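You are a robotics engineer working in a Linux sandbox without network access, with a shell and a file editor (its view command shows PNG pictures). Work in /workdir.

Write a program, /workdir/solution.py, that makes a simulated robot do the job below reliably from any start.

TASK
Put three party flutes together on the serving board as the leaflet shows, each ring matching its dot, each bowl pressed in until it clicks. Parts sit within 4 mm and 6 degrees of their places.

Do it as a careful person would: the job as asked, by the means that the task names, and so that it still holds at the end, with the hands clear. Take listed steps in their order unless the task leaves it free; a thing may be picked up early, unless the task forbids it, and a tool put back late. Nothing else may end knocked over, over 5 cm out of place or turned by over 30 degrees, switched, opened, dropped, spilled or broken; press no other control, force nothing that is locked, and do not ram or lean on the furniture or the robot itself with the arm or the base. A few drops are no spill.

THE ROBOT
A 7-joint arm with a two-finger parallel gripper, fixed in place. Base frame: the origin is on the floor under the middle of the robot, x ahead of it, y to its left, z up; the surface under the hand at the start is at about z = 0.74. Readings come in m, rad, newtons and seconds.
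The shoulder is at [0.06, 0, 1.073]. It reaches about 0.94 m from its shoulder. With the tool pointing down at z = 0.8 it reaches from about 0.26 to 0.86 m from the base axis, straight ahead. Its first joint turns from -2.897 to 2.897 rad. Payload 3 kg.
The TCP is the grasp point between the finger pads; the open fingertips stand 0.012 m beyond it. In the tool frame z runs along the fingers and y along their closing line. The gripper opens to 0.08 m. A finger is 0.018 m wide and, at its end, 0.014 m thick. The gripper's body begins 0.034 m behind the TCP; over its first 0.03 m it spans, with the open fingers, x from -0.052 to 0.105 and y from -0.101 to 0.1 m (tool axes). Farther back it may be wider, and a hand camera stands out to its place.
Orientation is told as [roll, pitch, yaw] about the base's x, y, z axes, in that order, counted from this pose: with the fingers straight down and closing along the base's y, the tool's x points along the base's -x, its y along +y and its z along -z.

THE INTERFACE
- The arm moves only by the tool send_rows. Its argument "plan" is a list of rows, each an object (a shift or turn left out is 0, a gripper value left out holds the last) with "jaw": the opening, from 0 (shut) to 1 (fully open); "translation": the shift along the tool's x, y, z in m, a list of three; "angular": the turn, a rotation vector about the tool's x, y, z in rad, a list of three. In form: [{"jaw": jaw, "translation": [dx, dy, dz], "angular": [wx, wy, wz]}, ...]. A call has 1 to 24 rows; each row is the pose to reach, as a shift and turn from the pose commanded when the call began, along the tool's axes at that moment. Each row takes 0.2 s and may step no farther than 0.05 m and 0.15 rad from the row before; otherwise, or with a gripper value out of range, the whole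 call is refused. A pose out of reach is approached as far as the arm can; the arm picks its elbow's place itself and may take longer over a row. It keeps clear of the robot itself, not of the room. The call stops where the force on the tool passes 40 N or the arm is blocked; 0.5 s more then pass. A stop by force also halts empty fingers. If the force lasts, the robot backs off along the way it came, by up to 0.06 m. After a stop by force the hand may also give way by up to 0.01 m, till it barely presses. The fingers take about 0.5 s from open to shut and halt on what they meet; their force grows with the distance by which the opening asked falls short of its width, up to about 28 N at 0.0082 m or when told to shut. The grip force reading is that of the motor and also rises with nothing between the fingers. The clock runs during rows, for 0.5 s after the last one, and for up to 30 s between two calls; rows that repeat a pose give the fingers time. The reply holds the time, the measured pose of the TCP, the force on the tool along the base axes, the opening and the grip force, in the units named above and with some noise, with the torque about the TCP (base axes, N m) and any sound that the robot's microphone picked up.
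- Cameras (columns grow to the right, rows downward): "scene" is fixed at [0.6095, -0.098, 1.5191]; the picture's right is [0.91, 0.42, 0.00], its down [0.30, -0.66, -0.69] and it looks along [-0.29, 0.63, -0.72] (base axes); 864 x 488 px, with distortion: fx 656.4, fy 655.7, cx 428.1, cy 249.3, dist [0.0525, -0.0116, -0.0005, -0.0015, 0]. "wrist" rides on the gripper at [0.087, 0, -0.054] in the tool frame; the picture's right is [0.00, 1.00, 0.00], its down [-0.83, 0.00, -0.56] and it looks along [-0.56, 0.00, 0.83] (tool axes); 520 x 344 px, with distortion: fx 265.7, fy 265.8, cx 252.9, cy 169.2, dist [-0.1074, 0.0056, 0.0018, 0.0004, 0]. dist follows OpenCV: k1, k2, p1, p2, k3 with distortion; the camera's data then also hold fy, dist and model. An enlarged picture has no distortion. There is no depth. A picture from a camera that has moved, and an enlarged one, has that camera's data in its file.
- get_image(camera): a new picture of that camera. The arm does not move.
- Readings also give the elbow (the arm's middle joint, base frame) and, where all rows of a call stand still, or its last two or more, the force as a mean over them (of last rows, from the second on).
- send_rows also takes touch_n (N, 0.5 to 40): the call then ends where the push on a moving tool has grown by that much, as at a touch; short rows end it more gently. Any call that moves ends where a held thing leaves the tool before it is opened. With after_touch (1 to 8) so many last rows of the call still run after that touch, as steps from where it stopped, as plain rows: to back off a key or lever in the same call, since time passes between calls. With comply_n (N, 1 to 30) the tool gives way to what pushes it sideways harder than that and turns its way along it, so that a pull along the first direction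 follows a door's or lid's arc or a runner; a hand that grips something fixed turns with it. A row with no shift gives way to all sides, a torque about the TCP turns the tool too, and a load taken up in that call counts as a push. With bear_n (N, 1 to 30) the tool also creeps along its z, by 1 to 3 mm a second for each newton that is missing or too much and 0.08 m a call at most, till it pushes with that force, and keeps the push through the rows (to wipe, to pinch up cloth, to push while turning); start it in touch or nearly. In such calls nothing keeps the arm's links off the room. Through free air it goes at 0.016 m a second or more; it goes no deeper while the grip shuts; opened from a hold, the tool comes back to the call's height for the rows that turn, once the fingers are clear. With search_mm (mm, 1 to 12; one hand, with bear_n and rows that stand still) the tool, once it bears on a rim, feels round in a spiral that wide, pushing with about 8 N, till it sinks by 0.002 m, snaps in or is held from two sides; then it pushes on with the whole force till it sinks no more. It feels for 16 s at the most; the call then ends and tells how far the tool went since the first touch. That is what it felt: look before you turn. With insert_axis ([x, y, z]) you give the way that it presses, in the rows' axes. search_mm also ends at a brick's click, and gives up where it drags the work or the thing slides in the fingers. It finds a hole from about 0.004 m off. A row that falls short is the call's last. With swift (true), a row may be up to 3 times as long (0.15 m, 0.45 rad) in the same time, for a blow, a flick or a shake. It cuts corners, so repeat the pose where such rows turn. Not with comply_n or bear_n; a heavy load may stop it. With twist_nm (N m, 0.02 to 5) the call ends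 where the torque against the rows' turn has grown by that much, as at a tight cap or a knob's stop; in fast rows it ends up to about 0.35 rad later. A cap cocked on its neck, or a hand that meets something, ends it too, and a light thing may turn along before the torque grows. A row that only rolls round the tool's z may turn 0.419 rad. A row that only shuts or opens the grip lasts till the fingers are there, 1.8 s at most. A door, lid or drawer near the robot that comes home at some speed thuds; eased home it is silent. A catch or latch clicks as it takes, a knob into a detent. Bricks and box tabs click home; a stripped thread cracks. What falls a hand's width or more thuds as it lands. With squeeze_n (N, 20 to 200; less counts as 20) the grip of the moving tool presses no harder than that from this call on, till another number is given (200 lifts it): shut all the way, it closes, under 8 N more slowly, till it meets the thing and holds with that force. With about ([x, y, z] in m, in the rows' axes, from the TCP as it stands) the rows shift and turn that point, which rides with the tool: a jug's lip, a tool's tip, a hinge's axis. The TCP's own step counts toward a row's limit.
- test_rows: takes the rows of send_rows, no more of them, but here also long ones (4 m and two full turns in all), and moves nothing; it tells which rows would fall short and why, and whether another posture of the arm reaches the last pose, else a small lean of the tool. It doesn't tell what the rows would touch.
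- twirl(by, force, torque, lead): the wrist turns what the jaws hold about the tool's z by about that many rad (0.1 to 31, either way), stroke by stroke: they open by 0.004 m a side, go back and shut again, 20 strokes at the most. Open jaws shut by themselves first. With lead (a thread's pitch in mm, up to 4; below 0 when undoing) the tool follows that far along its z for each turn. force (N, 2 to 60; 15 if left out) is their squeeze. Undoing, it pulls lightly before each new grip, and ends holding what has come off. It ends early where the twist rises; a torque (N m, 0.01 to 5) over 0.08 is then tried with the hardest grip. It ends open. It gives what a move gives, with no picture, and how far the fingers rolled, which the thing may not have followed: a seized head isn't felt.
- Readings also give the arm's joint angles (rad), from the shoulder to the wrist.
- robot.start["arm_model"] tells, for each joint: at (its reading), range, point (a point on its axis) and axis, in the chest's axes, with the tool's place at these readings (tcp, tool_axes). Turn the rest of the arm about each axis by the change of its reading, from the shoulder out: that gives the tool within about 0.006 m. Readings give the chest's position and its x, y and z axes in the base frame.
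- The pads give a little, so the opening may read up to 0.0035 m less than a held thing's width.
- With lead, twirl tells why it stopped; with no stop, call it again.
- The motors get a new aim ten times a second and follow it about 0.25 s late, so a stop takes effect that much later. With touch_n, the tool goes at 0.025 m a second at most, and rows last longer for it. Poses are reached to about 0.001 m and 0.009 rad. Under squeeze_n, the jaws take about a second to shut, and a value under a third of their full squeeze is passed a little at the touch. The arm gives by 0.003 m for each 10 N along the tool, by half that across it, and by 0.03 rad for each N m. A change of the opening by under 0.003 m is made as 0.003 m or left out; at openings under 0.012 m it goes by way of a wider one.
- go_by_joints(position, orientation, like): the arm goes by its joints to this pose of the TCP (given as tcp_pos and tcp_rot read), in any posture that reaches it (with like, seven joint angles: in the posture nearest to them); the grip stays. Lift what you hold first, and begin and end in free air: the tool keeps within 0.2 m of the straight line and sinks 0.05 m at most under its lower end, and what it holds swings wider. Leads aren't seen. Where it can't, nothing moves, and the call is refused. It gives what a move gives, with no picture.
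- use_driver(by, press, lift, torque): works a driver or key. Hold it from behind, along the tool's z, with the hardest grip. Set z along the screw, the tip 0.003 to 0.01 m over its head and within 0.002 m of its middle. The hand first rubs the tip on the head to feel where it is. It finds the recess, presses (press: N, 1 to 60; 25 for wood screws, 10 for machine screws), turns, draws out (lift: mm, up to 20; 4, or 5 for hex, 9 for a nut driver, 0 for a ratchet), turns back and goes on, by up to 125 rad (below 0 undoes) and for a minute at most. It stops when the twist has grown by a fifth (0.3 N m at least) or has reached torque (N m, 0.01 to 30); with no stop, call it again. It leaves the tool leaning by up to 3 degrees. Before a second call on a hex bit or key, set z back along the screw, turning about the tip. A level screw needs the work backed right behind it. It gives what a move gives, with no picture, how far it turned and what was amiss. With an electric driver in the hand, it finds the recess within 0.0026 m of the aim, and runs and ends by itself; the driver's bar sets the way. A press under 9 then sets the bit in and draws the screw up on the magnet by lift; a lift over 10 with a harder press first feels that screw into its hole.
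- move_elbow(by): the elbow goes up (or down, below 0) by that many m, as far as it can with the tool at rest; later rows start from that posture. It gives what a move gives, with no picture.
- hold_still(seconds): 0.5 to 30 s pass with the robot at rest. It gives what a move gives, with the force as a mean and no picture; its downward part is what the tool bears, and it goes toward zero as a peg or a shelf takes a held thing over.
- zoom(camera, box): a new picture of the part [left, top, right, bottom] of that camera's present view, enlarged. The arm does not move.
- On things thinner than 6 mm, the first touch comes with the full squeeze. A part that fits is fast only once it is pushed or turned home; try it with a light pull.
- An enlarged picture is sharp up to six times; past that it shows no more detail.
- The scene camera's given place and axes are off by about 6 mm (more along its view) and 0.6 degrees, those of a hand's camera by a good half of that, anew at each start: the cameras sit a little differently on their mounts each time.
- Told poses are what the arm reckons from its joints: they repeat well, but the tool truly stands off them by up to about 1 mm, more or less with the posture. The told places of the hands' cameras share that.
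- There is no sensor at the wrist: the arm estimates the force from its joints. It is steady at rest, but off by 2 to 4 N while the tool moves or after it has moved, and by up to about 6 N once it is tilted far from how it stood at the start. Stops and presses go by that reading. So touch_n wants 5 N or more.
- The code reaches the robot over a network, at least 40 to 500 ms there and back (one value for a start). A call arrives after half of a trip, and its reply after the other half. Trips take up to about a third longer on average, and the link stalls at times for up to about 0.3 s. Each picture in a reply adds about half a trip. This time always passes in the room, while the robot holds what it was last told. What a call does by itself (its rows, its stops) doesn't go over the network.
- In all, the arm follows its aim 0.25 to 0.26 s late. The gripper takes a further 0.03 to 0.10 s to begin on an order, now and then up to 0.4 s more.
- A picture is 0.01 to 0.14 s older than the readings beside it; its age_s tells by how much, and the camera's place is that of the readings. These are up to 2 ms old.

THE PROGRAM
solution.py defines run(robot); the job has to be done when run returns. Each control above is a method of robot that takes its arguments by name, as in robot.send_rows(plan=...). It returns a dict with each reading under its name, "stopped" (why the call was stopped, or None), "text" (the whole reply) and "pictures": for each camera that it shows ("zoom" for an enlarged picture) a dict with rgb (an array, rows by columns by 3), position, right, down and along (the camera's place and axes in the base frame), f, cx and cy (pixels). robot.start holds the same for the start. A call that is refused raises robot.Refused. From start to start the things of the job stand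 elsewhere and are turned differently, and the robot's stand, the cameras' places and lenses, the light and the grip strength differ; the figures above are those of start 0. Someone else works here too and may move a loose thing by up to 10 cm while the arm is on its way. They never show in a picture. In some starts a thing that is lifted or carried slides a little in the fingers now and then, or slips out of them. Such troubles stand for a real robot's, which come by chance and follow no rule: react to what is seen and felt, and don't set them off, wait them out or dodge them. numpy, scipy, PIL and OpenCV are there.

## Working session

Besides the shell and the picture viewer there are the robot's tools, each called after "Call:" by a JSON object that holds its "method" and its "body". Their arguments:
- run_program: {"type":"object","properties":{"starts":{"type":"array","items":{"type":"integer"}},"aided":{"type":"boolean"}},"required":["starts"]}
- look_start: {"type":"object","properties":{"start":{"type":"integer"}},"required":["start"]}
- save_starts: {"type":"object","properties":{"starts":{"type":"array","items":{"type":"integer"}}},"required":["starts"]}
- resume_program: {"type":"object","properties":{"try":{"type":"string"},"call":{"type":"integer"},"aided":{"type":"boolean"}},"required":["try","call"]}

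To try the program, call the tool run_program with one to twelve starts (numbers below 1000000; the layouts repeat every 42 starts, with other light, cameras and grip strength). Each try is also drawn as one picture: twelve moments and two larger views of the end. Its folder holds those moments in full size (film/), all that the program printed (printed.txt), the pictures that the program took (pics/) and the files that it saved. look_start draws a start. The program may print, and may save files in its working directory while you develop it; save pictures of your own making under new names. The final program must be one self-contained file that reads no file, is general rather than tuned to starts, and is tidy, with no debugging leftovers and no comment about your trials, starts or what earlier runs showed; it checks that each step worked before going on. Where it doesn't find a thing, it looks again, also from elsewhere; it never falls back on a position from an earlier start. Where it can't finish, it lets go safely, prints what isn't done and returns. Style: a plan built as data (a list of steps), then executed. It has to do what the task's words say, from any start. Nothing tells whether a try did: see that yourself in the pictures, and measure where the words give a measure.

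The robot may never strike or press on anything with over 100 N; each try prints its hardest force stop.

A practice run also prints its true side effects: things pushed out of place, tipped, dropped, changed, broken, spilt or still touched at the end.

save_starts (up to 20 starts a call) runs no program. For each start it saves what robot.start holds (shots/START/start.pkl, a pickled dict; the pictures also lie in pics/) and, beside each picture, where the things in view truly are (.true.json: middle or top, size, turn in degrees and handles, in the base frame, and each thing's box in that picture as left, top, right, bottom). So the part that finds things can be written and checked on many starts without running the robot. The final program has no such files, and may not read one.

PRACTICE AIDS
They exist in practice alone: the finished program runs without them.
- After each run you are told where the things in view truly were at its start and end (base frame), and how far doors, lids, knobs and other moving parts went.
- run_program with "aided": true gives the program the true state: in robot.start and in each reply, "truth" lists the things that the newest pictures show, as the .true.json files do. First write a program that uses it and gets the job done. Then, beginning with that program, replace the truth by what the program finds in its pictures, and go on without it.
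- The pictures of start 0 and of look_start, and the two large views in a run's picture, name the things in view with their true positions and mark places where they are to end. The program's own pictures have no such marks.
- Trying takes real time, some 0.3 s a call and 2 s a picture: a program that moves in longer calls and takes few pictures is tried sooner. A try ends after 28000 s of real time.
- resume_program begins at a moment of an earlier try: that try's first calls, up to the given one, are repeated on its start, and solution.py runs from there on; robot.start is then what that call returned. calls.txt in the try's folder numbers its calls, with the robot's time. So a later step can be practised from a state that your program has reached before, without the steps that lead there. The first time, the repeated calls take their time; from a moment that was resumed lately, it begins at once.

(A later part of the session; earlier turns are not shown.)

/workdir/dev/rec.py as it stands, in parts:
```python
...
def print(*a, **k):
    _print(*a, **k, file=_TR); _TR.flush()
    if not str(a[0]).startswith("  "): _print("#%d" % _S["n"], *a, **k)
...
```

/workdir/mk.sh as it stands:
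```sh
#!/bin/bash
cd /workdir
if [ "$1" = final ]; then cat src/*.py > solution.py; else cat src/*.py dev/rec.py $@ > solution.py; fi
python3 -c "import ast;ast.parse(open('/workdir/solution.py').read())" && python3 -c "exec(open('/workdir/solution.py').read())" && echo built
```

Call:
{"method": "run_program", "body": {"starts": [175,176,177,178,179,180,181,182,183,184,185,186]}}

```text
start 175: the program ran to its end; ended at 543 s after 326 calls; force stops 0; side effects: none; picture: runs/041_start175/film.png
truly, at the start (base frame, m): serving board middle [0.381, 0.433, 0.749], turned 92.0 degrees; flute foot middle [0.139, 0.601, 0.756], turned -36.0 degrees; red marker ring middle [0.545, 0.58, 0.745], turned 45.0 degrees; flute foot middle [0.248, 0.706, 0.756], turned 108.0 degrees; teal marker ring middle [0.666, 0.485, 0.745], turned -46.0 degrees; flute foot middle [0.418, 0.676, 0.756], turned 47.0 degrees; purple marker ring middle [0.343, 0.764, 0.745], turned -30.0 degrees; flute bowl middle [0.553, 0.314, 0.816], turned -32.0 degrees; flute bowl middle [0.723, 0.34, 0.816], turned -53.0 degrees; flute bowl middle [0.615, 0.516, 0.816], turned -50.0 degrees
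truly, at the end (base frame, m): serving board middle [0.381, 0.433, 0.749], turned 92.0 degrees; flute foot middle [0.366, 0.52, 0.768], turned -76.0 degrees; red marker ring middle [0.373, 0.345, 0.765], turned 60.0 degrees; flute foot middle [0.37, 0.432, 0.768], turned 17.0 degrees; teal marker ring middle [0.369, 0.433, 0.765], turned 6.0 degrees; flute foot middle [0.374, 0.344, 0.768], turned 24.0 degrees; purple marker ring middle [0.366, 0.52, 0.765], turned -157.0 degrees; flute bowl middle [0.366, 0.52, 0.848], turned -73.0 degrees; flute bowl middle [0.37, 0.432, 0.848], turned -97.0 degrees; flute bowl middle [0.374, 0.344, 0.848], turned 165.0 degrees; flute leaflet middle [0.681, 0.715, 0.873], turned -54.0 degrees
put the ring at the teal dot: a part had to be put elsewhere first
The three flutes are put together.

start 176: the program ran to its end; ended at 483 s after 331 calls; force stops 0; side effects: none; picture: runs/041_start176/film.png
truly, at the start (base frame, m): serving board middle [0.493, 0.526, 0.749], turned -62.0 degrees; flute foot middle [0.242, 0.656, 0.756], turned 44.0 degrees; red marker ring middle [0.679, 0.305, 0.745], turned -166.0 degrees; flute foot middle [0.325, 0.696, 0.756], turned -82.0 degrees; teal marker ring middle [0.304, 0.457, 0.745], turned -63.0 degrees; flute foot middle [0.437, 0.78, 0.756], turned -43.0 degrees; purple marker ring middle [0.674, 0.53, 0.745], turned -7.0 degrees; flute bowl middle [0.485, 0.304, 0.816], turned -40.0 degrees; flute bowl middle [0.598, 0.288, 0.816], turned -27.0 degrees; flute bowl middle [0.691, 0.385, 0.816], turned -53.0 degrees; e-shaped letter middle [0.858, 0.188, 0.794], turned -45.0 degrees
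truly, at the end (base frame, m): serving board middle [0.493, 0.527, 0.749], turned -62.0 degrees; flute foot middle [0.46, 0.609, 0.768], turned 6.0 degrees; red marker ring middle [0.459, 0.609, 0.765], turned -152.0 degrees; flute foot middle [0.501, 0.531, 0.768], turned -21.0 degrees; teal marker ring middle [0.5, 0.532, 0.765], turned -83.0 degrees; flute foot middle [0.543, 0.452, 0.768], turned -135.0 degrees; purple marker ring middle [0.543, 0.453, 0.765], turned 44.0 degrees; flute bowl middle [0.501, 0.531, 0.848], turned 116.0 degrees; flute bowl middle [0.46, 0.609, 0.848], turned 154.0 degrees; flute bowl middle [0.543, 0.452, 0.848], turned -128.0 degrees; flute leaflet middle [0.779, 0.654, 0.873], turned -44.0 degrees
put the foot at the teal dot: the foot is not as it was seen
The three flutes are put together.

start 177: the program ran to its end; ended at 519 s after 310 calls; force stops 0; side effects: none; picture: runs/041_start177/film.png
truly, at the start (base frame, m): 
truly, at the end (base frame, m): serving board middle [0.299, 0.54, 0.749], turned -42.0 degrees; flute foot middle [0.241, 0.606, 0.768], turned 60.0 degrees; red marker ring middle [0.242, 0.606, 0.765], turned -89.0 degrees; flute foot middle [0.372, 0.488, 0.768], turned 23.0 degrees; teal marker ring middle [0.307, 0.547, 0.765], turned 167.0 degrees; flute foot middle [0.306, 0.546, 0.768], turned -167.0 degrees; purple marker ring middle [0.373, 0.488, 0.765], turned 108.0 degrees; flute bowl middle [0.306, 0.546, 0.848], turned -106.0 degrees; flute bowl middle [0.241, 0.606, 0.848], turned -123.0 degrees; flute bowl middle [0.372, 0.488, 0.848], turned -83.0 degrees; flute leaflet middle [0.503, 0.835, 0.873], turned -58.0 degrees
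put the foot at the teal dot: the foot is not as it was seen
The three flutes are put together.

start 178: the program ran to its end; ended at 534 s after 318 calls; force stops 0; side effects: none; picture: runs/041_start178/film.png
truly, at the start (base frame, m): 
truly, at the end (base frame, m): serving board middle [0.497, 0.532, 0.749], turned -46.0 degrees; flute foot middle [0.442, 0.603, 0.768], turned -80.0 degrees; red marker ring middle [0.442, 0.604, 0.765], turned 71.0 degrees; flute foot middle [0.504, 0.539, 0.768], turned 15.0 degrees; teal marker ring middle [0.504, 0.54, 0.765], turned 158.0 degrees; flute foot middle [0.564, 0.475, 0.768], turned -99.0 degrees; purple marker ring middle [0.564, 0.475, 0.765], turned 179.0 degrees; flute bowl middle [0.442, 0.603, 0.848], turned -142.0 degrees; flute bowl middle [0.504, 0.539, 0.848], turned -138.0 degrees; flute bowl middle [0.564, 0.475, 0.848], turned -136.0 degrees; flute leaflet middle [0.806, 0.708, 0.873], turned -51.0 degrees
put the foot at the teal dot: the foot left the fingers
The three flutes are put together.

start 179: the program ran to its end; ended at 428 s after 301 calls; force stops 0; side effects: none; picture: runs/041_start179/film.png
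truly, at the start (base frame, m): serving board middle [0.451, 0.084, 0.749], turned -170.0 degrees; flute foot middle [0.454, 0.413, 0.756], turned 174.0 degrees; red marker ring middle [0.718, -0.236, 0.745], turned -8.0 degrees; flute foot middle [0.539, 0.348, 0.756], turned 8.0 degrees; teal marker ring middle [0.641, 0.221, 0.745], turned -130.0 degrees; flute foot middle [0.667, 0.411, 0.756], turned -65.0 degrees; purple marker ring middle [0.595, -0.226, 0.745], turned -84.0 degrees; flute bowl middle [0.484, -0.085, 0.816], turned -80.0 degrees; flute bowl middle [0.531, -0.165, 0.816], turned -67.0 degrees; flute bowl middle [0.674, -0.057, 0.816], turned -70.0 degrees; e-shaped letter middle [0.64, -0.374, 0.794], turned -90.0 degrees; s-shaped letter middle [0.64, -0.45, 0.794], turned 90.0 degrees
truly, at the end (base frame, m): serving board middle [0.451, 0.084, 0.749], turned -170.0 degrees; flute foot middle [0.452, 0.073, 0.768], turned 151.0 degrees; red marker ring middle [0.538, 0.089, 0.765], turned 0.0 degrees; flute foot middle [0.539, 0.089, 0.768], turned -37.0 degrees; teal marker ring middle [0.453, 0.073, 0.765], turned 155.0 degrees; flute foot middle [0.365, 0.059, 0.768], turned 176.0 degrees; purple marker ring middle [0.366, 0.059, 0.765], turned -54.0 degrees; flute bowl middle [0.452, 0.073, 0.848], turned -115.0 degrees; flute bowl middle [0.539, 0.089, 0.848], turned 90.0 degrees; flute bowl middle [0.365, 0.059, 0.848], turned -155.0 degrees
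The three flutes are put together.

start 180: the program ran to its end; ended at 525 s after 284 calls; force stops 0; side effects: none; picture: runs/041_start180/film.png
truly, at the start (base frame, m): 
truly, at the end (base frame, m): serving board middle [0.303, 0.402, 0.749], turned 58.0 degrees; flute foot middle [0.341, 0.482, 0.768], turned 85.0 degrees; red marker ring middle [0.247, 0.334, 0.765], turned 20.0 degrees; flute foot middle [0.294, 0.409, 0.768], turned 139.0 degrees; teal marker ring middle [0.294, 0.409, 0.765], turned 37.0 degrees; flute foot middle [0.247, 0.334, 0.768], turned 92.0 degrees; purple marker ring middle [0.34, 0.483, 0.765], turned 104.0 degrees; flute bowl middle [0.341, 0.482, 0.848], turned -56.0 degrees; flute bowl middle [0.294, 0.409, 0.848], turned -94.0 degrees; flute bowl middle [0.247, 0.334, 0.848], turned -58.0 degrees
The three flutes are put together.

start 181: the program ran to its end; ended at 392 s after 288 calls; force stops 0; side effects: none; picture: runs/041_start181/film.png
truly, at the start (base frame, m): 
truly, at the end (base frame, m): serving board middle [0.573, 0.129, 0.749], turned -86.0 degrees; flute foot middle [0.583, 0.129, 0.768], turned -57.0 degrees; red marker ring middle [0.576, 0.216, 0.765], turned -15.0 degrees; flute foot middle [0.576, 0.216, 0.768], turned 29.0 degrees; teal marker ring middle [0.584, 0.129, 0.765], turned 127.0 degrees; flute foot middle [0.59, 0.042, 0.768], turned 122.0 degrees; purple marker ring middle [0.591, 0.042, 0.765], turned 20.0 degrees; flute bowl middle [0.576, 0.216, 0.848], turned -162.0 degrees; flute bowl middle [0.583, 0.129, 0.848], turned 147.0 degrees; flute bowl middle [0.59, 0.042, 0.848], turned -139.0 degrees; flute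 leaflet middle [0.905, 0.021, 0.873], turned -94.0 degrees
The three flutes are put together.

start 182: the program ran to its end; ended at 642 s after 347 calls; force stops 0; side effects: none; picture: runs/041_start182/film.png
truly, at the start (base frame, m): serving board middle [0.218, 0.634, 0.749], turned -1.0 degrees; flute foot middle [0.211, 0.75, 0.756], turned -172.0 degrees; red marker ring middle [0.485, 0.671, 0.745], turned -122.0 degrees; flute foot middle [0.169, 0.46, 0.756], turned 49.0 degrees; teal marker ring middle [0.014, 0.826, 0.745], turned 126.0 degrees; flute foot middle [-0.15, 0.727, 0.756], turned -22.0 degrees; purple marker ring middle [0.259, 0.461, 0.745], turned 165.0 degrees; flute bowl middle [0.389, 0.496, 0.816], turned -32.0 degrees; flute bowl middle [0.467, 0.562, 0.816], turned -15.0 degrees; flute bowl middle [0.423, 0.753, 0.816], turned 34.0 degrees
truly, at the end (base frame, m): serving board middle [0.218, 0.634, 0.749], turned -1.0 degrees; flute foot middle [0.218, 0.644, 0.768], turned -129.0 degrees; red marker ring middle [0.13, 0.646, 0.765], turned -84.0 degrees; flute foot middle [0.13, 0.646, 0.768], turned 35.0 degrees; teal marker ring middle [0.218, 0.645, 0.765], turned 171.0 degrees; flute foot middle [0.306, 0.641, 0.768], turned -80.0 degrees; purple marker ring middle [0.307, 0.642, 0.765], turned -132.0 degrees; flute bowl middle [0.306, 0.641, 0.848], turned -155.0 degrees; flute bowl middle [0.218, 0.644, 0.848], turned 101.0 degrees; flute bowl middle [0.13, 0.646, 0.848], turned 137.0 degrees; flute leaflet middle [0.285, 0.978, 0.873], turned 5.0 degrees
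put the ring at the purple dot: the ring is not as it was seen
The three flutes are put together.

start 183: the program ran to its end; ended at 619 s after 394 calls; force stops 1, the hardest at 71 N; side effects: none; picture: runs/041_start183/film.png
truly, at the start (base frame, m): 
truly, at the end (base frame, m): serving board middle [0.568, 0.058, 0.749], turned -86.0 degrees; flute foot middle [0.584, -0.03, 0.768], turned 35.0 degrees; red marker ring middle [0.573, 0.146, 0.765], turned -107.0 degrees; flute foot middle [0.573, 0.146, 0.768], turned 166.0 degrees; teal marker ring middle [0.578, 0.058, 0.765], turned 96.0 degrees; flute foot middle [0.578, 0.058, 0.768], turned 81.0 degrees; purple marker ring middle [0.584, -0.031, 0.765], turned 35.0 degrees; flute bowl middle [0.578, 0.058, 0.848], turned -160.0 degrees; flute bowl middle [0.573, 0.146, 0.848], turned 164.0 degrees; flute bowl middle [0.584, -0.03, 0.848], turned -166.0 degrees; flute leaflet middle [0.903, 0.141, 0.873], turned -99.0 degrees
put the foot at the purple dot: the foot left the fingers
put the foot at the purple dot: the foot left the fingers
put the ring at the teal dot: the ring left the fingers
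The three flutes are put together.

start 184: the program ran to its end; ended at 430 s after 286 calls; force stops 0; side effects: none; picture: runs/041_start184/film.png
truly, at the start (base frame, m): serving board middle [0.58, 0.131, 0.749], turned 101.0 degrees; flute foot middle [0.473, 0.44, 0.756], turned -171.0 degrees; red marker ring middle [0.506, 0.314, 0.745], turned -173.0 degrees; flute foot middle [0.687, 0.455, 0.756], turned -112.0 degrees; teal marker ring middle [0.725, 0.237, 0.745], turned 110.0 degrees; flute foot middle [0.615, 0.343, 0.756], turned 40.0 degrees; purple marker ring middle [0.613, -0.059, 0.745], turned 50.0 degrees; flute bowl middle [0.429, 0.028, 0.816], turned -69.0 degrees; flute bowl middle [0.511, -0.104, 0.816], turned -69.0 degrees; flute bowl middle [0.69, -0.085, 0.816], turned -61.0 degrees
truly, at the end (base frame, m): serving board middle [0.58, 0.131, 0.749], turned 101.0 degrees; flute foot middle [0.552, 0.216, 0.768], turned 151.0 degrees; red marker ring middle [0.586, 0.041, 0.765], turned -160.0 degrees; flute foot middle [0.586, 0.042, 0.768], turned -31.0 degrees; teal marker ring middle [0.57, 0.129, 0.765], turned 170.0 degrees; flute foot middle [0.569, 0.128, 0.768], turned 18.0 degrees; purple marker ring middle [0.552, 0.217, 0.765], turned 140.0 degrees; flute bowl middle [0.569, 0.128, 0.848], turned 70.0 degrees; flute bowl middle [0.552, 0.216, 0.848], turned 122.0 degrees; flute bowl middle [0.586, 0.042, 0.848], turned -179.0 degrees; flute leaflet middle [0.918, 0.126, 0.873], turned -93.0 degrees
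The three flutes are put together.

start 185: the program ran to its end; ended at 570 s after 329 calls; force stops 0; side effects: none; picture: runs/041_start185/film.png
truly, at the start (base frame, m): 
truly, at the end (base frame, m): serving board middle [0.594, 0.089, 0.749], turned -90.0 degrees; flute foot middle [0.602, 0.089, 0.768], turned -88.0 degrees; red marker ring middle [0.604, 0.176, 0.765], turned -62.0 degrees; flute foot middle [0.604, 0.176, 0.768], turned 146.0 degrees; teal marker ring middle [0.603, 0.089, 0.765], turned -23.0 degrees; flute foot middle [0.604, 0.0, 0.768], turned 128.0 degrees; purple marker ring middle [0.605, 0.0, 0.765], turned 37.0 degrees; flute bowl middle [0.602, 0.089, 0.848], turned 166.0 degrees; flute bowl middle [0.604, 0.176, 0.848], turned 161.0 degrees; flute bowl middle [0.604, 0.0, 0.848], turned -108.0 degrees; flute leaflet middle [0.928, 0.092, 0.873], turned -99.0 degrees
put the foot at the red dot: the foot is not as it was seen
The three flutes are put together.

start 186: the program ran to its end; ended at 459 s after 297 calls; force stops 0; side effects: none; picture: runs/041_start186/film.png
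truly, at the start (base frame, m): 
truly, at the end (base frame, m): serving board middle [0.427, -0.037, 0.749], turned 14.0 degrees; flute foot middle [0.511, -0.007, 0.768], turned 93.0 degrees; red marker ring middle [0.34, -0.05, 0.765], turned 149.0 degrees; flute foot middle [0.425, -0.028, 0.768], turned 86.0 degrees; teal marker ring middle [0.424, -0.028, 0.765], turned -39.0 degrees; flute foot middle [0.34, -0.05, 0.768], turned 23.0 degrees; purple marker ring middle [0.511, -0.006, 0.765], turned -97.0 degrees; flute bowl middle [0.511, -0.007, 0.848], turned 172.0 degrees; flute bowl middle [0.425, -0.028, 0.848], turned -116.0 degrees; flute bowl middle [0.34, -0.05, 0.848], turned -131.0 degrees; flute leaflet middle [0.829, 0.024, 0.873], turned -89.0 degrees
The three flutes are put together.
```

```bash
cd /workdir; ls runs/041_start183 runs/041_start183/film; cat runs/041_start183/printed.txt; head -c 600 runs/041_start183/calls.txt; echo; grep -n -i -E "stop|force" runs/041_start183/calls.txt | cut -c1-260 | head -40
```

```text
runs/041_start183:
calls.txt
film
film.png
pics
printed.txt
solution.py

runs/041_start183/film:
00_0s.png
01_39s.png
02_83s.png
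03_116s.png
04_162s.png
05_238s.png
06_306s.png
07_390s.png
08_442s.png
09_470s.png
10_561s.png
11_619s.png
put the foot at the purple dot: the foot left the fingers
put the foot at the purple dot: the foot left the fingers
put the ring at the teal dot: the ring left the fingers
The three flutes are put together.
1 3.0 s send_rows
2 4.1 s send_rows
3 4.3 s get_image
4 8.1 s send_rows
5 9.2 s send_rows
6 9.5 s get_image
7 13.5 s send_rows
8 14.6 s send_rows
9 14.8 s get_image
10 18.6 s send_rows
11 19.8 s send_rows
12 20.1 s get_image
13 26.1 s send_rows
14 27.9 s send_rows
15 28.2 s get_image
16 33.2 s send_rows
17 34.4 s send_rows
18 34.6 s get_image
19 38.6 s send_rows
20 40.4 s send_rows
21 40.6 s get_image
22 42.9 s send_rows
23 46.9 s send_rows
24 48.4 s send_rows
25 48.7 s get_image
26 50.7 s send_rows
27 54.2 s send_rows
28 55.8 s send_rows
29 56.0 s get_image
30 57.8 s get_image
31 62.1 s get_i
```

View /workdir/runs/041_start183/film.png

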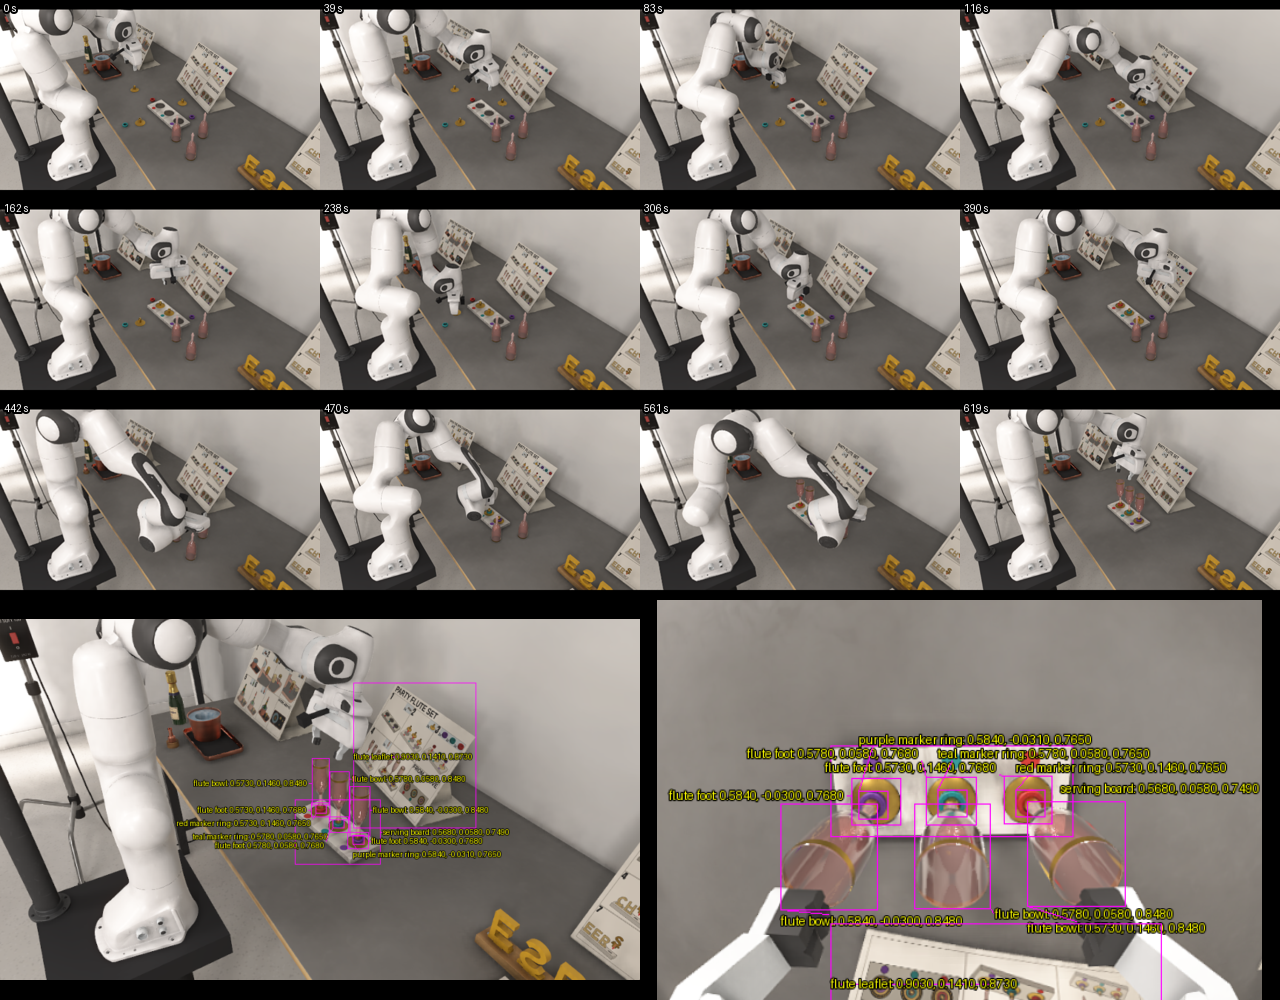

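```bash
cd /workdir && cp -r src tmp/src_041 && cp solution.py tmp/final_041.py && ./mk.sh && rm -f trace.txt; cat dev/rec.py; cat tmp/t31.py; cat tmp/s.sh; awk '{printf "%s:%s:%s ", $1,$2,substr($4,1,4)} NR%14==0{print ""}' runs/041_start183/calls.txt
```

```text
built


# ================= development recorder (never part of the final program)
import pickle as _pk, time as _time, traceback as _tb
np.set_printoptions(precision=4, suppress=True, linewidth=200)
_TR = open("trace.txt", "w"); _print = print
def print(*a, **k):
    _print(*a, **k, file=_TR); _TR.flush()
    if not str(a[0]).startswith("  "): _print("#%d" % _S["n"], *a, **k)
_LOG = []; _S = {"n": 0, "clock": 0, "job": None, "truth": None}
class _Robot:
    def __init__(self, robot):
        self._r = robot; self.start = robot.start; self.Refused = robot.Refused
        _LOG.append(("start", {k: v for k, v in robot.start.items() if k != "pictures"}))
    def __getattr__(self, name):
        f = getattr(self._r, name)
        def call(**kw):
            _S["n"] += 1
            try:
                r = f(**kw)
            except self.Refused as e:
                print("   REFUSED", name, e); raise
            _S["clock"] = r.get("clock", _S["clock"])
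            if r.get("truth"): _S["truth"] = r["truth"]
            if r.get("stopped") or r.get("heard"):
                print("      #%d stop=%s heard=%s F=%s" % (_S["n"], r.get("stopped"), r.get("heard"), r.get("ft_force")))
            _LOG.append(("call", _S["n"], name, {k: v for k, v in kw.items() if k != "plan"}, {k: v for k, v in r.items() if k != "pictures"}))
            return r
        return call
def _fmt(a):
    if isinstance(a, Thing): return "%s/%s@%s^%s" % (a.kind, a.colour, a.base.round(4), a.axis.round(3))
    if isinstance(a, list) and a and isinstance(a[0], Thing): return "[%d %s]" % (len(a), a[0].kind)
    if isinstance(a, list) and a and isinstance(a[0], tuple) and isinstance(a[0][1], Thing): return "[%d %s]" % (len(a), a[0][1].kind)
    if isinstance(a, list) and len(a) > 4: return "[%d]" % len(a)
    if isinstance(a, Route): return "Route(joints=%s n=%d rise=%d z=%s)" % (a.by_joints, len(a.crossing), len(a.rise), a.option.poses[0].axes[:, 2].round(2))
    if isinstance(a, View): return "view"
    if isinstance(a, float): return "%.4f" % a
    return str(a)
def _wrap(cls, name, after=None):
    f = getattr(cls, name)
    def g(self, *a, **k):
        t = _time.process_time(); n = _S["n"]
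        try:
            r = f(self, *a, **k)
        except Setback:
            print("   #%d-%d t=%.0f %s(%s) RAISED" % (n, _S["n"], _S["clock"], name, ", ".join(map(_fmt, a)))); raise
        print("   #%d-%d t=%.0f cpu=%.1f %s(%s) -> %s %s" % (n, _S["n"], _S["clock"], _time.process_time() - t, name, ", ".join(map(_fmt, a)), _fmt(r), after(self) if after else ""))
        return r
    setattr(cls, name, g)
def _plain(t): return t and (t.kind, t.colour, t.base.copy(), t.axis.copy())
def _state():
    j = _S["job"]
    if j is None or not hasattr(j, "room"): return None
    r = j.room
    return dict(loose=[_plain(t) for t in r.loose], held=_plain(j.hand.held), seated=set(r.seated), table=r.table,
                board=r.board and (r.board.frame.place, r.board.frame.axes, r.board.colours), centre=r.centre, bare=np.packbits(r.bare))
_view_of = Hand.view_of
def _rec_view(self, picture, camera):
    P = dict(picture); P["rgb"] = cv2.imencode(".png", np.asarray(P["rgb"], np.uint8))[1]
    _LOG.append(("view", _S["n"], camera, P, dict(pose=(self.pose.place, self.pose.axes), joints=self.joints, opening=self.opening,
                 mounts={k: v.copy() for k, v in self.mounts.items()}, room=_state(), truth=_S["truth"])))
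    return _view_of(self, picture, camera)
Hand.view_of = _rec_view
_init = Job.__init__
def _job_init(self, robot): _S["job"] = self; _init(self, robot)
Job.__init__ = _job_init
_loose = lambda j: "\n" + "\n".join("        " + _fmt(t) for t in j.room.loose)
_brd = lambda j: "board %s %.2f %s" % (j.room.board.frame.place, np.degrees(bearing(j.room.board.frame.axes[:, 0])), j.room.board.colours)
for _n, _a in dict(survey=_loose, calibrate_wrist=lambda j: "%s %s" % (j.hand.mounts["wrist"], _brd(j)), calibrate_scene=lambda j: j.hand.mounts["scene"],
                   inspect_board=_brd, examine=None, sits=None, search=_loose, plan=None, watch=None, pick=lambda j: "w=%.4f q=%s" % (j.hand.opening, j.hand.joints.round(2)),
                   check_grip=lambda j: _fmt(j.hand.held), carry=lambda j: "q=%s" % j.hand.joints.round(2), lower=lambda j: j.hand.force, press=lambda j: j.hand.force,
                   put_aside=None, fit_part=None, press_home=None, stand_clear=None).items():
    if hasattr(Job, _n): _wrap(Job, _n, _a)
_run = run
def run(robot):
    try:
        _run(_Robot(robot))
    except Exception:
        print(_tb.format_exc())
    print("END calls=%d clock=%.0f cpu=%.0f" % (_S["n"], _S["clock"], _time.process_time()))
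    _pk.dump(_LOG, open("log.pkl", "wb"))
_ex = execute
def execute(job, plan):
    def guard(f):
        def g():
            try: f()
            except (ValueError, cv2.error): print(_tb.format_exc()); raise
        return g
    return _ex(job, [replace(s, do=guard(s.do)) for s in plan])
exec(open('/workdir/dev/data.py').read())
L=Log(sys.argv[1])
for n in range(int(sys.argv[2]),int(sys.argv[3])+1):
    if n not in L.calls: continue
    _,_,name,kw,r=L.calls[n]
    if name=='get_image': print(n,name,kw); continue
    print(n,name,{k:(np.round(v,3) if isinstance(v,list) else v) for k,v in kw.items() if k in('touch_n','squeeze_n')},'t=%.1f'%r['clock'],np.round(r['tcp_pos'],3),'w=%.4f g=%.1f'%(r['grip_width'],r['gripper_force']),r['ft_force'],r['stopped'],r.get('heard'), (r['text'][:400] if len(sys.argv)>4 and n==int(sys.argv[3]) else ''))
#!/bin/bash
# short report of runs
for d in /workdir/runs/$1*; do echo "== $(basename $d): $(tail -2 $d/trace.txt | cut -c1-150 | tr '\n' ' ')"; awk '/^   #/{n=$1} /^[a-zA-Z]/ && !/^END|^The three|^Not done/{print "    " n " " $0} /REFUSED|passed its limit|press_home|put_aside|heard=[a-z]/ && !/heard=snap/{print $0}' $d/trace.txt | cut -c1-200 | head -${2:-12}; done
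1:3.0:send 2:4.1:send 3:4.3:get_ 4:8.1:send 5:9.2:send 6:9.5:get_ 7:13.5:send 8:14.6:send 9:14.8:get_ 10:18.6:send 11:19.8:send 12:20.1:get_ 13:26.1:send 14:27.9:send 
15:28.2:get_ 16:33.2:send 17:34.4:send 18:34.6:get_ 19:38.6:send 20:40.4:send 21:40.6:get_ 22:42.9:send 23:46.9:send 24:48.4:send 25:48.7:get_ 26:50.7:send 27:54.2:send 28:55.8:send 
29:56.0:get_ 30:57.8:get_ 31:62.1:get_ 32:66.5:send 33:70.2:send 34:70.5:get_ 35:70.9:get_ 36:73.7:send 37:74.0:get_ 38:77.4:send 39:78.3:send 40:79.5:send 41:80.8:send 42:81.8:send 
43:83.1:send 44:86.9:send 45:87.1:get_ 46:88.2:send 47:89.2:send 48:89.4:get_ 49:91.3:send 50:92.3:send 51:93.8:send 52:95.0:send 53:96.5:send 54:96.8:get_ 55:101.1:send 56:107.1:send 
57:109.8:send 58:110.1:get_ 59:110.5:get_ 60:112.7:send 61:112.9:get_ 62:116.3:send 63:117.3:send 64:118.4:send 65:119.8:send 66:120.7:send 67:122.1:send 68:127.6:send 69:130.0:send 70:130.2:get_ 
71:131.3:send 72:132.3:send 73:132.5:get_ 74:134.4:send 75:135.3:send 76:136.3:send 77:137.2:send 78:139.0:send 79:140.0:send 80:140.9:send 81:142.7:send 82:143.7:send 83:144.6:send 84:145.6:send 
85:146.5:send 86:147.5:send 87:149.1:send 88:150.0:send 89:150.9:send 90:151.9:send 91:152.8:send 92:153.8:send 93:155.3:send 94:156.4:send 95:157.8:send 96:158.0:get_ 97:161.8:send 98:164.3:send 
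99:164.6:get_ 100:165.0:get_ 101:167.4:send 102:167.7:get_ 103:171.1:send 104:172.0:send 105:173.1:send 106:174.5:send 107:175.4:send 108:176.7:send 109:179.3:send 110:181.1:hold 111:182.2:send 112:184.3:send 
113:187.8:send 114:188.9:send 115:189.2:get_ 116:193.9:send 117:194.2:get_ 118:194.6:get_ 119:197.0:send 120:197.2:get_ 121:200.6:send 122:201.6:send 123:202.7:send 124:203.7:send 125:204.6:send 126:205.9:send 
127:210.1:send 128:211.8:hold 129:213.0:send 130:215.2:send 131:218.6:send 132:219.7:send 133:220.0:get_ 134:225.4:send 135:225.6:get_ 136:226.0:get_ 137:228.7:send 138:228.9:get_ 139:232.3:send 140:233.3:send 
141:234.4:send 142:235.4:send 143:236.6:send 144:237.5:send 145:239.0:send 146:243.9:send 147:244.2:get_ 148:245.2:send 149:246.2:send 150:246.4:get_ 151:248.3:send 152:249.3:send 153:250.2:send 154:251.2:send 
155:252.9:send 156:253.8:send 157:254.9:send 158:255.8:send 159:256.8:send 160:257.7:send 161:259.3:send 162:260.3:send 163:261.2:send 164:262.2:send 165:263.1:send 166:264.1:send 167:265.9:send 168:266.8:send 
169:267.8:send 170:268.7:send 171:269.6:send 172:270.6:send 173:272.3:send 174:273.2:send 175:274.2:send 176:275.1:send 177:276.1:send 178:277.0:send 179:278.6:send 180:279.7:send 181:281.0:send 182:281.3:get_ 
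183:285.3:send 184:288.4:send 185:288.6:get_ 186:289.0:get_ 187:291.8:send 188:293.6:send 189:293.8:get_ 190:297.3:send 191:298.3:send 192:299.4:send 193:300.4:send 194:301.3:send 195:302.8:send 196:306.3:send 
197:306.6:get_ 198:308.0:send 199:308.2:get_ 200:310.4:send 201:313.1:send 202:314.2:send 203:315.8:send 204:316.0:get_ 205:319.8:send 206:324.4:send 207:324.6:get_ 208:325.0:get_ 209:327.3:send 210:329.1:send 
211:329.3:get_ 212:332.9:send 213:333.9:send 214:334.8:send 215:335.9:send 216:336.9:send 217:337.8:send 218:339.1:send 219:340.5:send 220:342.2:hold 221:343.4:send 222:345.4:send 223:347.4:send 224:348.5:send 
225:348.8:get_ 226:353.2:send 227:353.4:get_ 228:353.8:get_ 229:356.1:send 230:357.9:send 231:358.2:get_ 232:361.7:send 233:362.7:send 234:363.8:send 235:364.8:send 236:365.7:send 237:367.0:send 238:372.1:send 
239:372.3:get_ 240:373.7:send 241:373.9:get_ 242:376.1:send 243:378.9:send 244:380.0:send 245:381.6:send 246:381.8:get_ 247:385.6:send 248:390.2:send 249:390.4:get_ 250:390.8:get_ 251:392.9:send 252:394.7:send 
253:394.9:get_ 254:398.4:send 255:399.4:send 256:400.3:send 257:401.3:send 258:402.2:send 259:403.4:send 260:404.8:send 261:405.8:send 262:406.7:send 263:408.3:send 264:413.8:send 265:415.3:send 266:415.6:get_ 
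267:416.9:send 268:417.1:get_ 269:419.2:send 270:420.1:send 271:421.1:send 272:422.0:send 273:424.7:send 274:425.9:send 275:427.2:send 276:427.5:get_ 277:430.5:send 278:436.3:send 279:442.0:send 280:443.3:send 
281:443.6:get_ 282:443.9:get_ 283:446.3:send 284:449.2:send 285:449.4:get_ 286:453.2:send 287:454.1:send 288:455.3:send 289:456.2:send 290:457.1:send 291:459.2:send 292:464.8:send 293:470.1:send 294:470.4:get_ 
295:471.4:send 296:472.4:send 297:472.6:get_ 298:474.7:send 299:475.8:send 300:476.7:send 301:479.0:send 302:479.9:send 303:480.9:send 304:481.8:send 305:482.8:send 306:483.7:send 307:484.6:send 308:485.6:send 
309:486.7:send 310:486.9:get_ 311:488.6:send 312:488.9:get_ 313:493.7:send 314:494.9:go_b 315:496.5:go_b 316:497.9:go_b 317:499.4:go_b 318:500.9:go_b 319:503.8:go_b 320:505.2:go_b 321:506.9:go_b 322:509.0:go_b 
323:509.3:get_ 324:509.7:get_ 325:512.2:send 326:515.3:send 327:515.5:get_ 328:519.5:send 329:520.4:send 330:521.6:send 331:522.9:send 332:523.9:send 333:525.4:send 334:531.0:send 335:533.1:send 336:533.4:get_ 
337:534.5:send 338:535.5:send 339:535.7:get_ 340:537.8:send 341:538.8:send 342:539.7:send 343:540.7:send 344:543.0:send 345:544.0:send 346:544.9:send 347:545.8:send 348:546.8:send 349:547.7:send 350:548.7:send 
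351:549.6:send 352:550.8:send 353:551.0:get_ 354:552.8:send 355:553.0:get_ 356:556.1:send 357:561.5:send 358:561.7:get_ 359:562.1:get_ 360:564.3:send 361:567.1:send 362:567.4:get_ 363:571.2:send 364:572.1:send 
365:573.0:send 366:574.2:send 367:575.6:send 368:576.6:send 369:578.0:send 370:579.7:send 371:585.3:send 372:590.6:send 373:590.9:get_ 374:592.0:send 375:592.9:send 376:593.2:get_ 377:595.2:send 378:596.2:send 
379:597.1:send 380:598.1:send 381:600.0:send 382:601.0:send 383:601.9:send 384:602.9:send 385:603.8:send 386:605.0:send 387:605.2:get_ 388:606.9:send 389:607.2:get_ 390:610.1:send 391:615.7:send 392:617.2:send 
393:618.4:send 394:618.6:get_ 
```

Call:
{"method": "run_program", "body": {"starts": [183]}}

```text
start 183: the program ran to its end; ended at 475 s after 298 calls; force stops 0; side effects: none; picture: runs/042_start183/film.png
truly, at the start (base frame, m): 
truly, at the end (base frame, m): serving board middle [0.568, 0.058, 0.749], turned -86.0 degrees; flute foot middle [0.584, -0.03, 0.768], turned 69.0 degrees; red marker ring middle [0.573, 0.144, 0.765], turned -104.0 degrees; flute foot middle [0.573, 0.145, 0.768], turned 169.0 degrees; teal marker ring middle [0.579, 0.058, 0.765], turned 116.0 degrees; flute foot middle [0.578, 0.058, 0.768], turned 82.0 degrees; purple marker ring middle [0.584, -0.031, 0.765], turned 37.0 degrees; flute bowl middle [0.578, 0.058, 0.848], turned -160.0 degrees; flute bowl middle [0.573, 0.145, 0.848], turned 171.0 degrees; flute bowl middle [0.584, -0.03, 0.848], turned -166.0 degrees; flute leaflet middle [0.903, 0.141, 0.873], turned -99.0 degrees
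#298 The three flutes are put together.
#298 END calls=298 clock=474 cpu=51
```

```bash
cd /workdir && cat > solution.py <<'E'
def run(robot):
    print({k: v for k, v in robot.start.items() if k in ("clock", "tcp_pos", "tcp_rot", "ft_force", "torque", "grip_width", "gripper_force", "stopped")})
    print(robot.start["text"][:300])
E
```

```text
(no output)
```

Call:
{"method": "resume_program", "body": {"try": "041_start183", "call": 260}}

```text
start 183: the program ran to its end; ended at 405 s after 0 calls; force stops 1, the hardest at 71 N; side effects: flute ring2 is still touched; picture: runs/043_start183/film.png
truly, at the start (base frame, m): 
truly, at the end (base frame, m): 
{'stopped': 'stopped in row 1: the held thing left the tool; the commanded pose is now the measured one', 'clock': 404.8, 'tcp_pos': [0.6752, -0.0305, 0.754], 'tcp_rot': [0.002, -0.007, 0.522], 'ft_force': [-0.3, 0.4, -0.2], 'torque': [0.16, -0.03, 0.09], 'grip_width': 0.0293, 'gripper_force': 30.8}
clock: 404.8
tcp_pos: [0.6752, -0.0305, 0.754]
tcp_rot: [0.002, -0.007, 0.522]
ft_force: [-0.3, 0.4, -0.2]
mean force: [-0.25, 0.42, -0.17]
torque: [0.16, -0.03, 0.09]
grip_width: 0.0293
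gripper_force: 30.8
joint angles: [0.346, 0.773, -0.386, 1.899, 0.522, 0.565, -0.911]
elbow: [0.33, 0.064, 1.246]
```

Call:
{"method": "resume_program", "body": {"try": "041_start183", "call": 259}}

```text
start 183: the program ran to its end; ended at 403 s after 0 calls; force stops 1, the hardest at 71 N; side effects: none; picture: runs/044_start183/film.png
truly, at the start (base frame, m): 
truly, at the end (base frame, m): 
{'stopped': None, 'clock': 403.4, 'tcp_pos': [0.6751, -0.0305, 0.7541], 'tcp_rot': [0.002, -0.007, 0.522], 'ft_force': [-0.2, 0.4, -0.1], 'torque': [0.17, 0.0, 0.1], 'grip_width': 0.0339, 'gripper_force': 0.1}
clock: 403.4
tcp_pos: [0.6751, -0.0305, 0.7541]
tcp_rot: [0.002, -0.007, 0.522]
ft_force: [-0.2, 0.4, -0.1]
mean force: [-0.26, 0.44, -0.13]
torque: [0.17, 0.0, 0.1]
grip_width: 0.0339
gripper_force: 0.1
joint angles: [0.346, 0.773, -0.387, 1.899, 0.522, 0.565, -0.911]
elbow: [0.33, 0.064, 1.246]
jo
```

Call:
{"method": "resume_program", "body": {"try": "041_start183", "call": 146}}

```text
start 183: the program ran to its end; ended at 244 s after 0 calls; force stops 1, the hardest at 71 N; side effects: flute foot0 is still touched; picture: runs/045_start183/film.png
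truly, at the start (base frame, m): 
truly, at the end (base frame, m): 
{'stopped': None, 'clock': 243.9, 'tcp_pos': [0.5835, -0.0288, 0.8015], 'tcp_rot': [0.0, 0.0, -1.438], 'ft_force': [-0.2, -0.6, -0.7], 'torque': [0.22, 0.03, 0.04], 'grip_width': 0.016, 'gripper_force': 32.3}
clock: 243.9
tcp_pos: [0.5835, -0.0288, 0.8015]
tcp_rot: [0.0, 0.0, -1.438]
ft_force: [-0.2, -0.6, -0.7]
torque: [0.22, 0.03, 0.04]
grip_width: 0.016
gripper_force: 32.3
joint angles: [0.529, 0.504, -0.529, 2.272, 0.552, 0.487, 0.997]
elbow: [0.267, 0.0729, 1.3149]
joints allow a turn about the tool
```

```bash
cd /workdir; cat solution.py; ls tmp/final_041.py; diff -r src tmp/src_041 && echo same; ls runs | tail -4
```

```text
def run(robot):
    print({k: v for k, v in robot.start.items() if k in ("clock", "tcp_pos", "tcp_rot", "ft_force", "torque", "grip_width", "gripper_force", "stopped")})
    print(robot.start["text"][:300])
tmp/final_041.py
same
042_start183
043_start183
044_start183
045_start183
```

Call:
{"method": "resume_program", "body": {"try": "041_start183", "call": 143}}

```text
start 183: the program ran to its end; ended at 237 s after 0 calls; force stops 1, the hardest at 71 N; side effects: flute foot0 is still touched; picture: runs/046_start183/film.png
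truly, at the start (base frame, m): 
truly, at the end (base frame, m): 
{'stopped': None, 'clock': 236.6, 'tcp_pos': [0.4261, 0.1788, 0.7655], 'tcp_rot': [0.005, 0.002, -0.522], 'ft_force': [0.6, -1.9, 0.0], 'torque': [0.35, 0.11, 0.12], 'grip_width': 0.016, 'gripper_force': 19.4}
clock: 236.6
tcp_pos: [0.4261, 0.1788, 0.7655]
tcp_rot: [0.005, 0.002, -0.522]
ft_force: [0.6, -1.9, 0.0]
mean force: [0.74, -2.03, 0.11]
torque: [0.35, 0.11, 0.12]
grip_width: 0.016
gripper_force: 19.4
joint angles: [0.74, 0.363, -0.188, 2.639, 0.463, 0.159, 0.628]
elbow: [0.209, 0.115, 1.34]
joint
```

Call:
{"method": "resume_program", "body": {"try": "041_start183", "call": 142}}

```text
start 183: the program ran to its end; ended at 236 s after 0 calls; force stops 1, the hardest at 71 N; side effects: flute foot0 is still touched; picture: runs/047_start183/film.png
truly, at the start (base frame, m): 
truly, at the end (base frame, m): 
{'stopped': 'stopped in row 1: the force on the tool passed its limit at 71 N (the readings are from after the stop); the commanded pose is now the measured one', 'clock': 235.4, 'tcp_pos': [0.4259, 0.1787, 0.7655], 'tcp_rot': [0.005, 0.002, -0.522], 'ft_force': [0.6, -2.0, 0.2], 'torque': [0.39, 0.07, 0.14], 'grip_width': 0.016, 'gripper_force': 6.2}
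clock: 235.4
tcp_pos: [0.4259, 0.1787, 0.7655]
tcp_rot: [0.005, 0.002, -0.522]
ft_force: [0.6, -2.0, 0.2]
mean force: [0.38, -1.1, 6.05]
torque: [0.39, 0.07, 0.14]
grip_width: 0.016
gripper_force: 6.2
joint angles: [0.74, 0.363, -0.187, 2.639, 0.463, 0.159, 0.628]
elbow: [0.209, 0.115, 1.34]
joints
```

Call:
{"method": "resume_program", "body": {"try": "041_start183", "call": 141}}

```text
start 183: the program ran to its end; ended at 235 s after 0 calls; force stops 0; side effects: none; picture: runs/048_start183/film.png
truly, at the start (base frame, m): 
truly, at the end (base frame, m): 
{'stopped': None, 'clock': 234.4, 'tcp_pos': [0.426, 0.1788, 0.7656], 'tcp_rot': [0.005, 0.002, -0.522], 'ft_force': [2.1, -0.5, 1.0], 'torque': [0.1, 0.38, 0.12], 'grip_width': 0.0191, 'gripper_force': 0.1}
clock: 234.4
tcp_pos: [0.426, 0.1788, 0.7656]
tcp_rot: [0.005, 0.002, -0.522]
ft_force: [2.1, -0.5, 1.0]
mean force: [2.12, -0.58, 1.05]
torque: [0.1, 0.38, 0.12]
grip_width: 0.0191
gripper_force: 0.1
joint angles: [0.74, 0.363, -0.188, 2.639, 0.463, 0.157, 0.628]
elbow: [0.209, 0.115, 1.34]
joints
```

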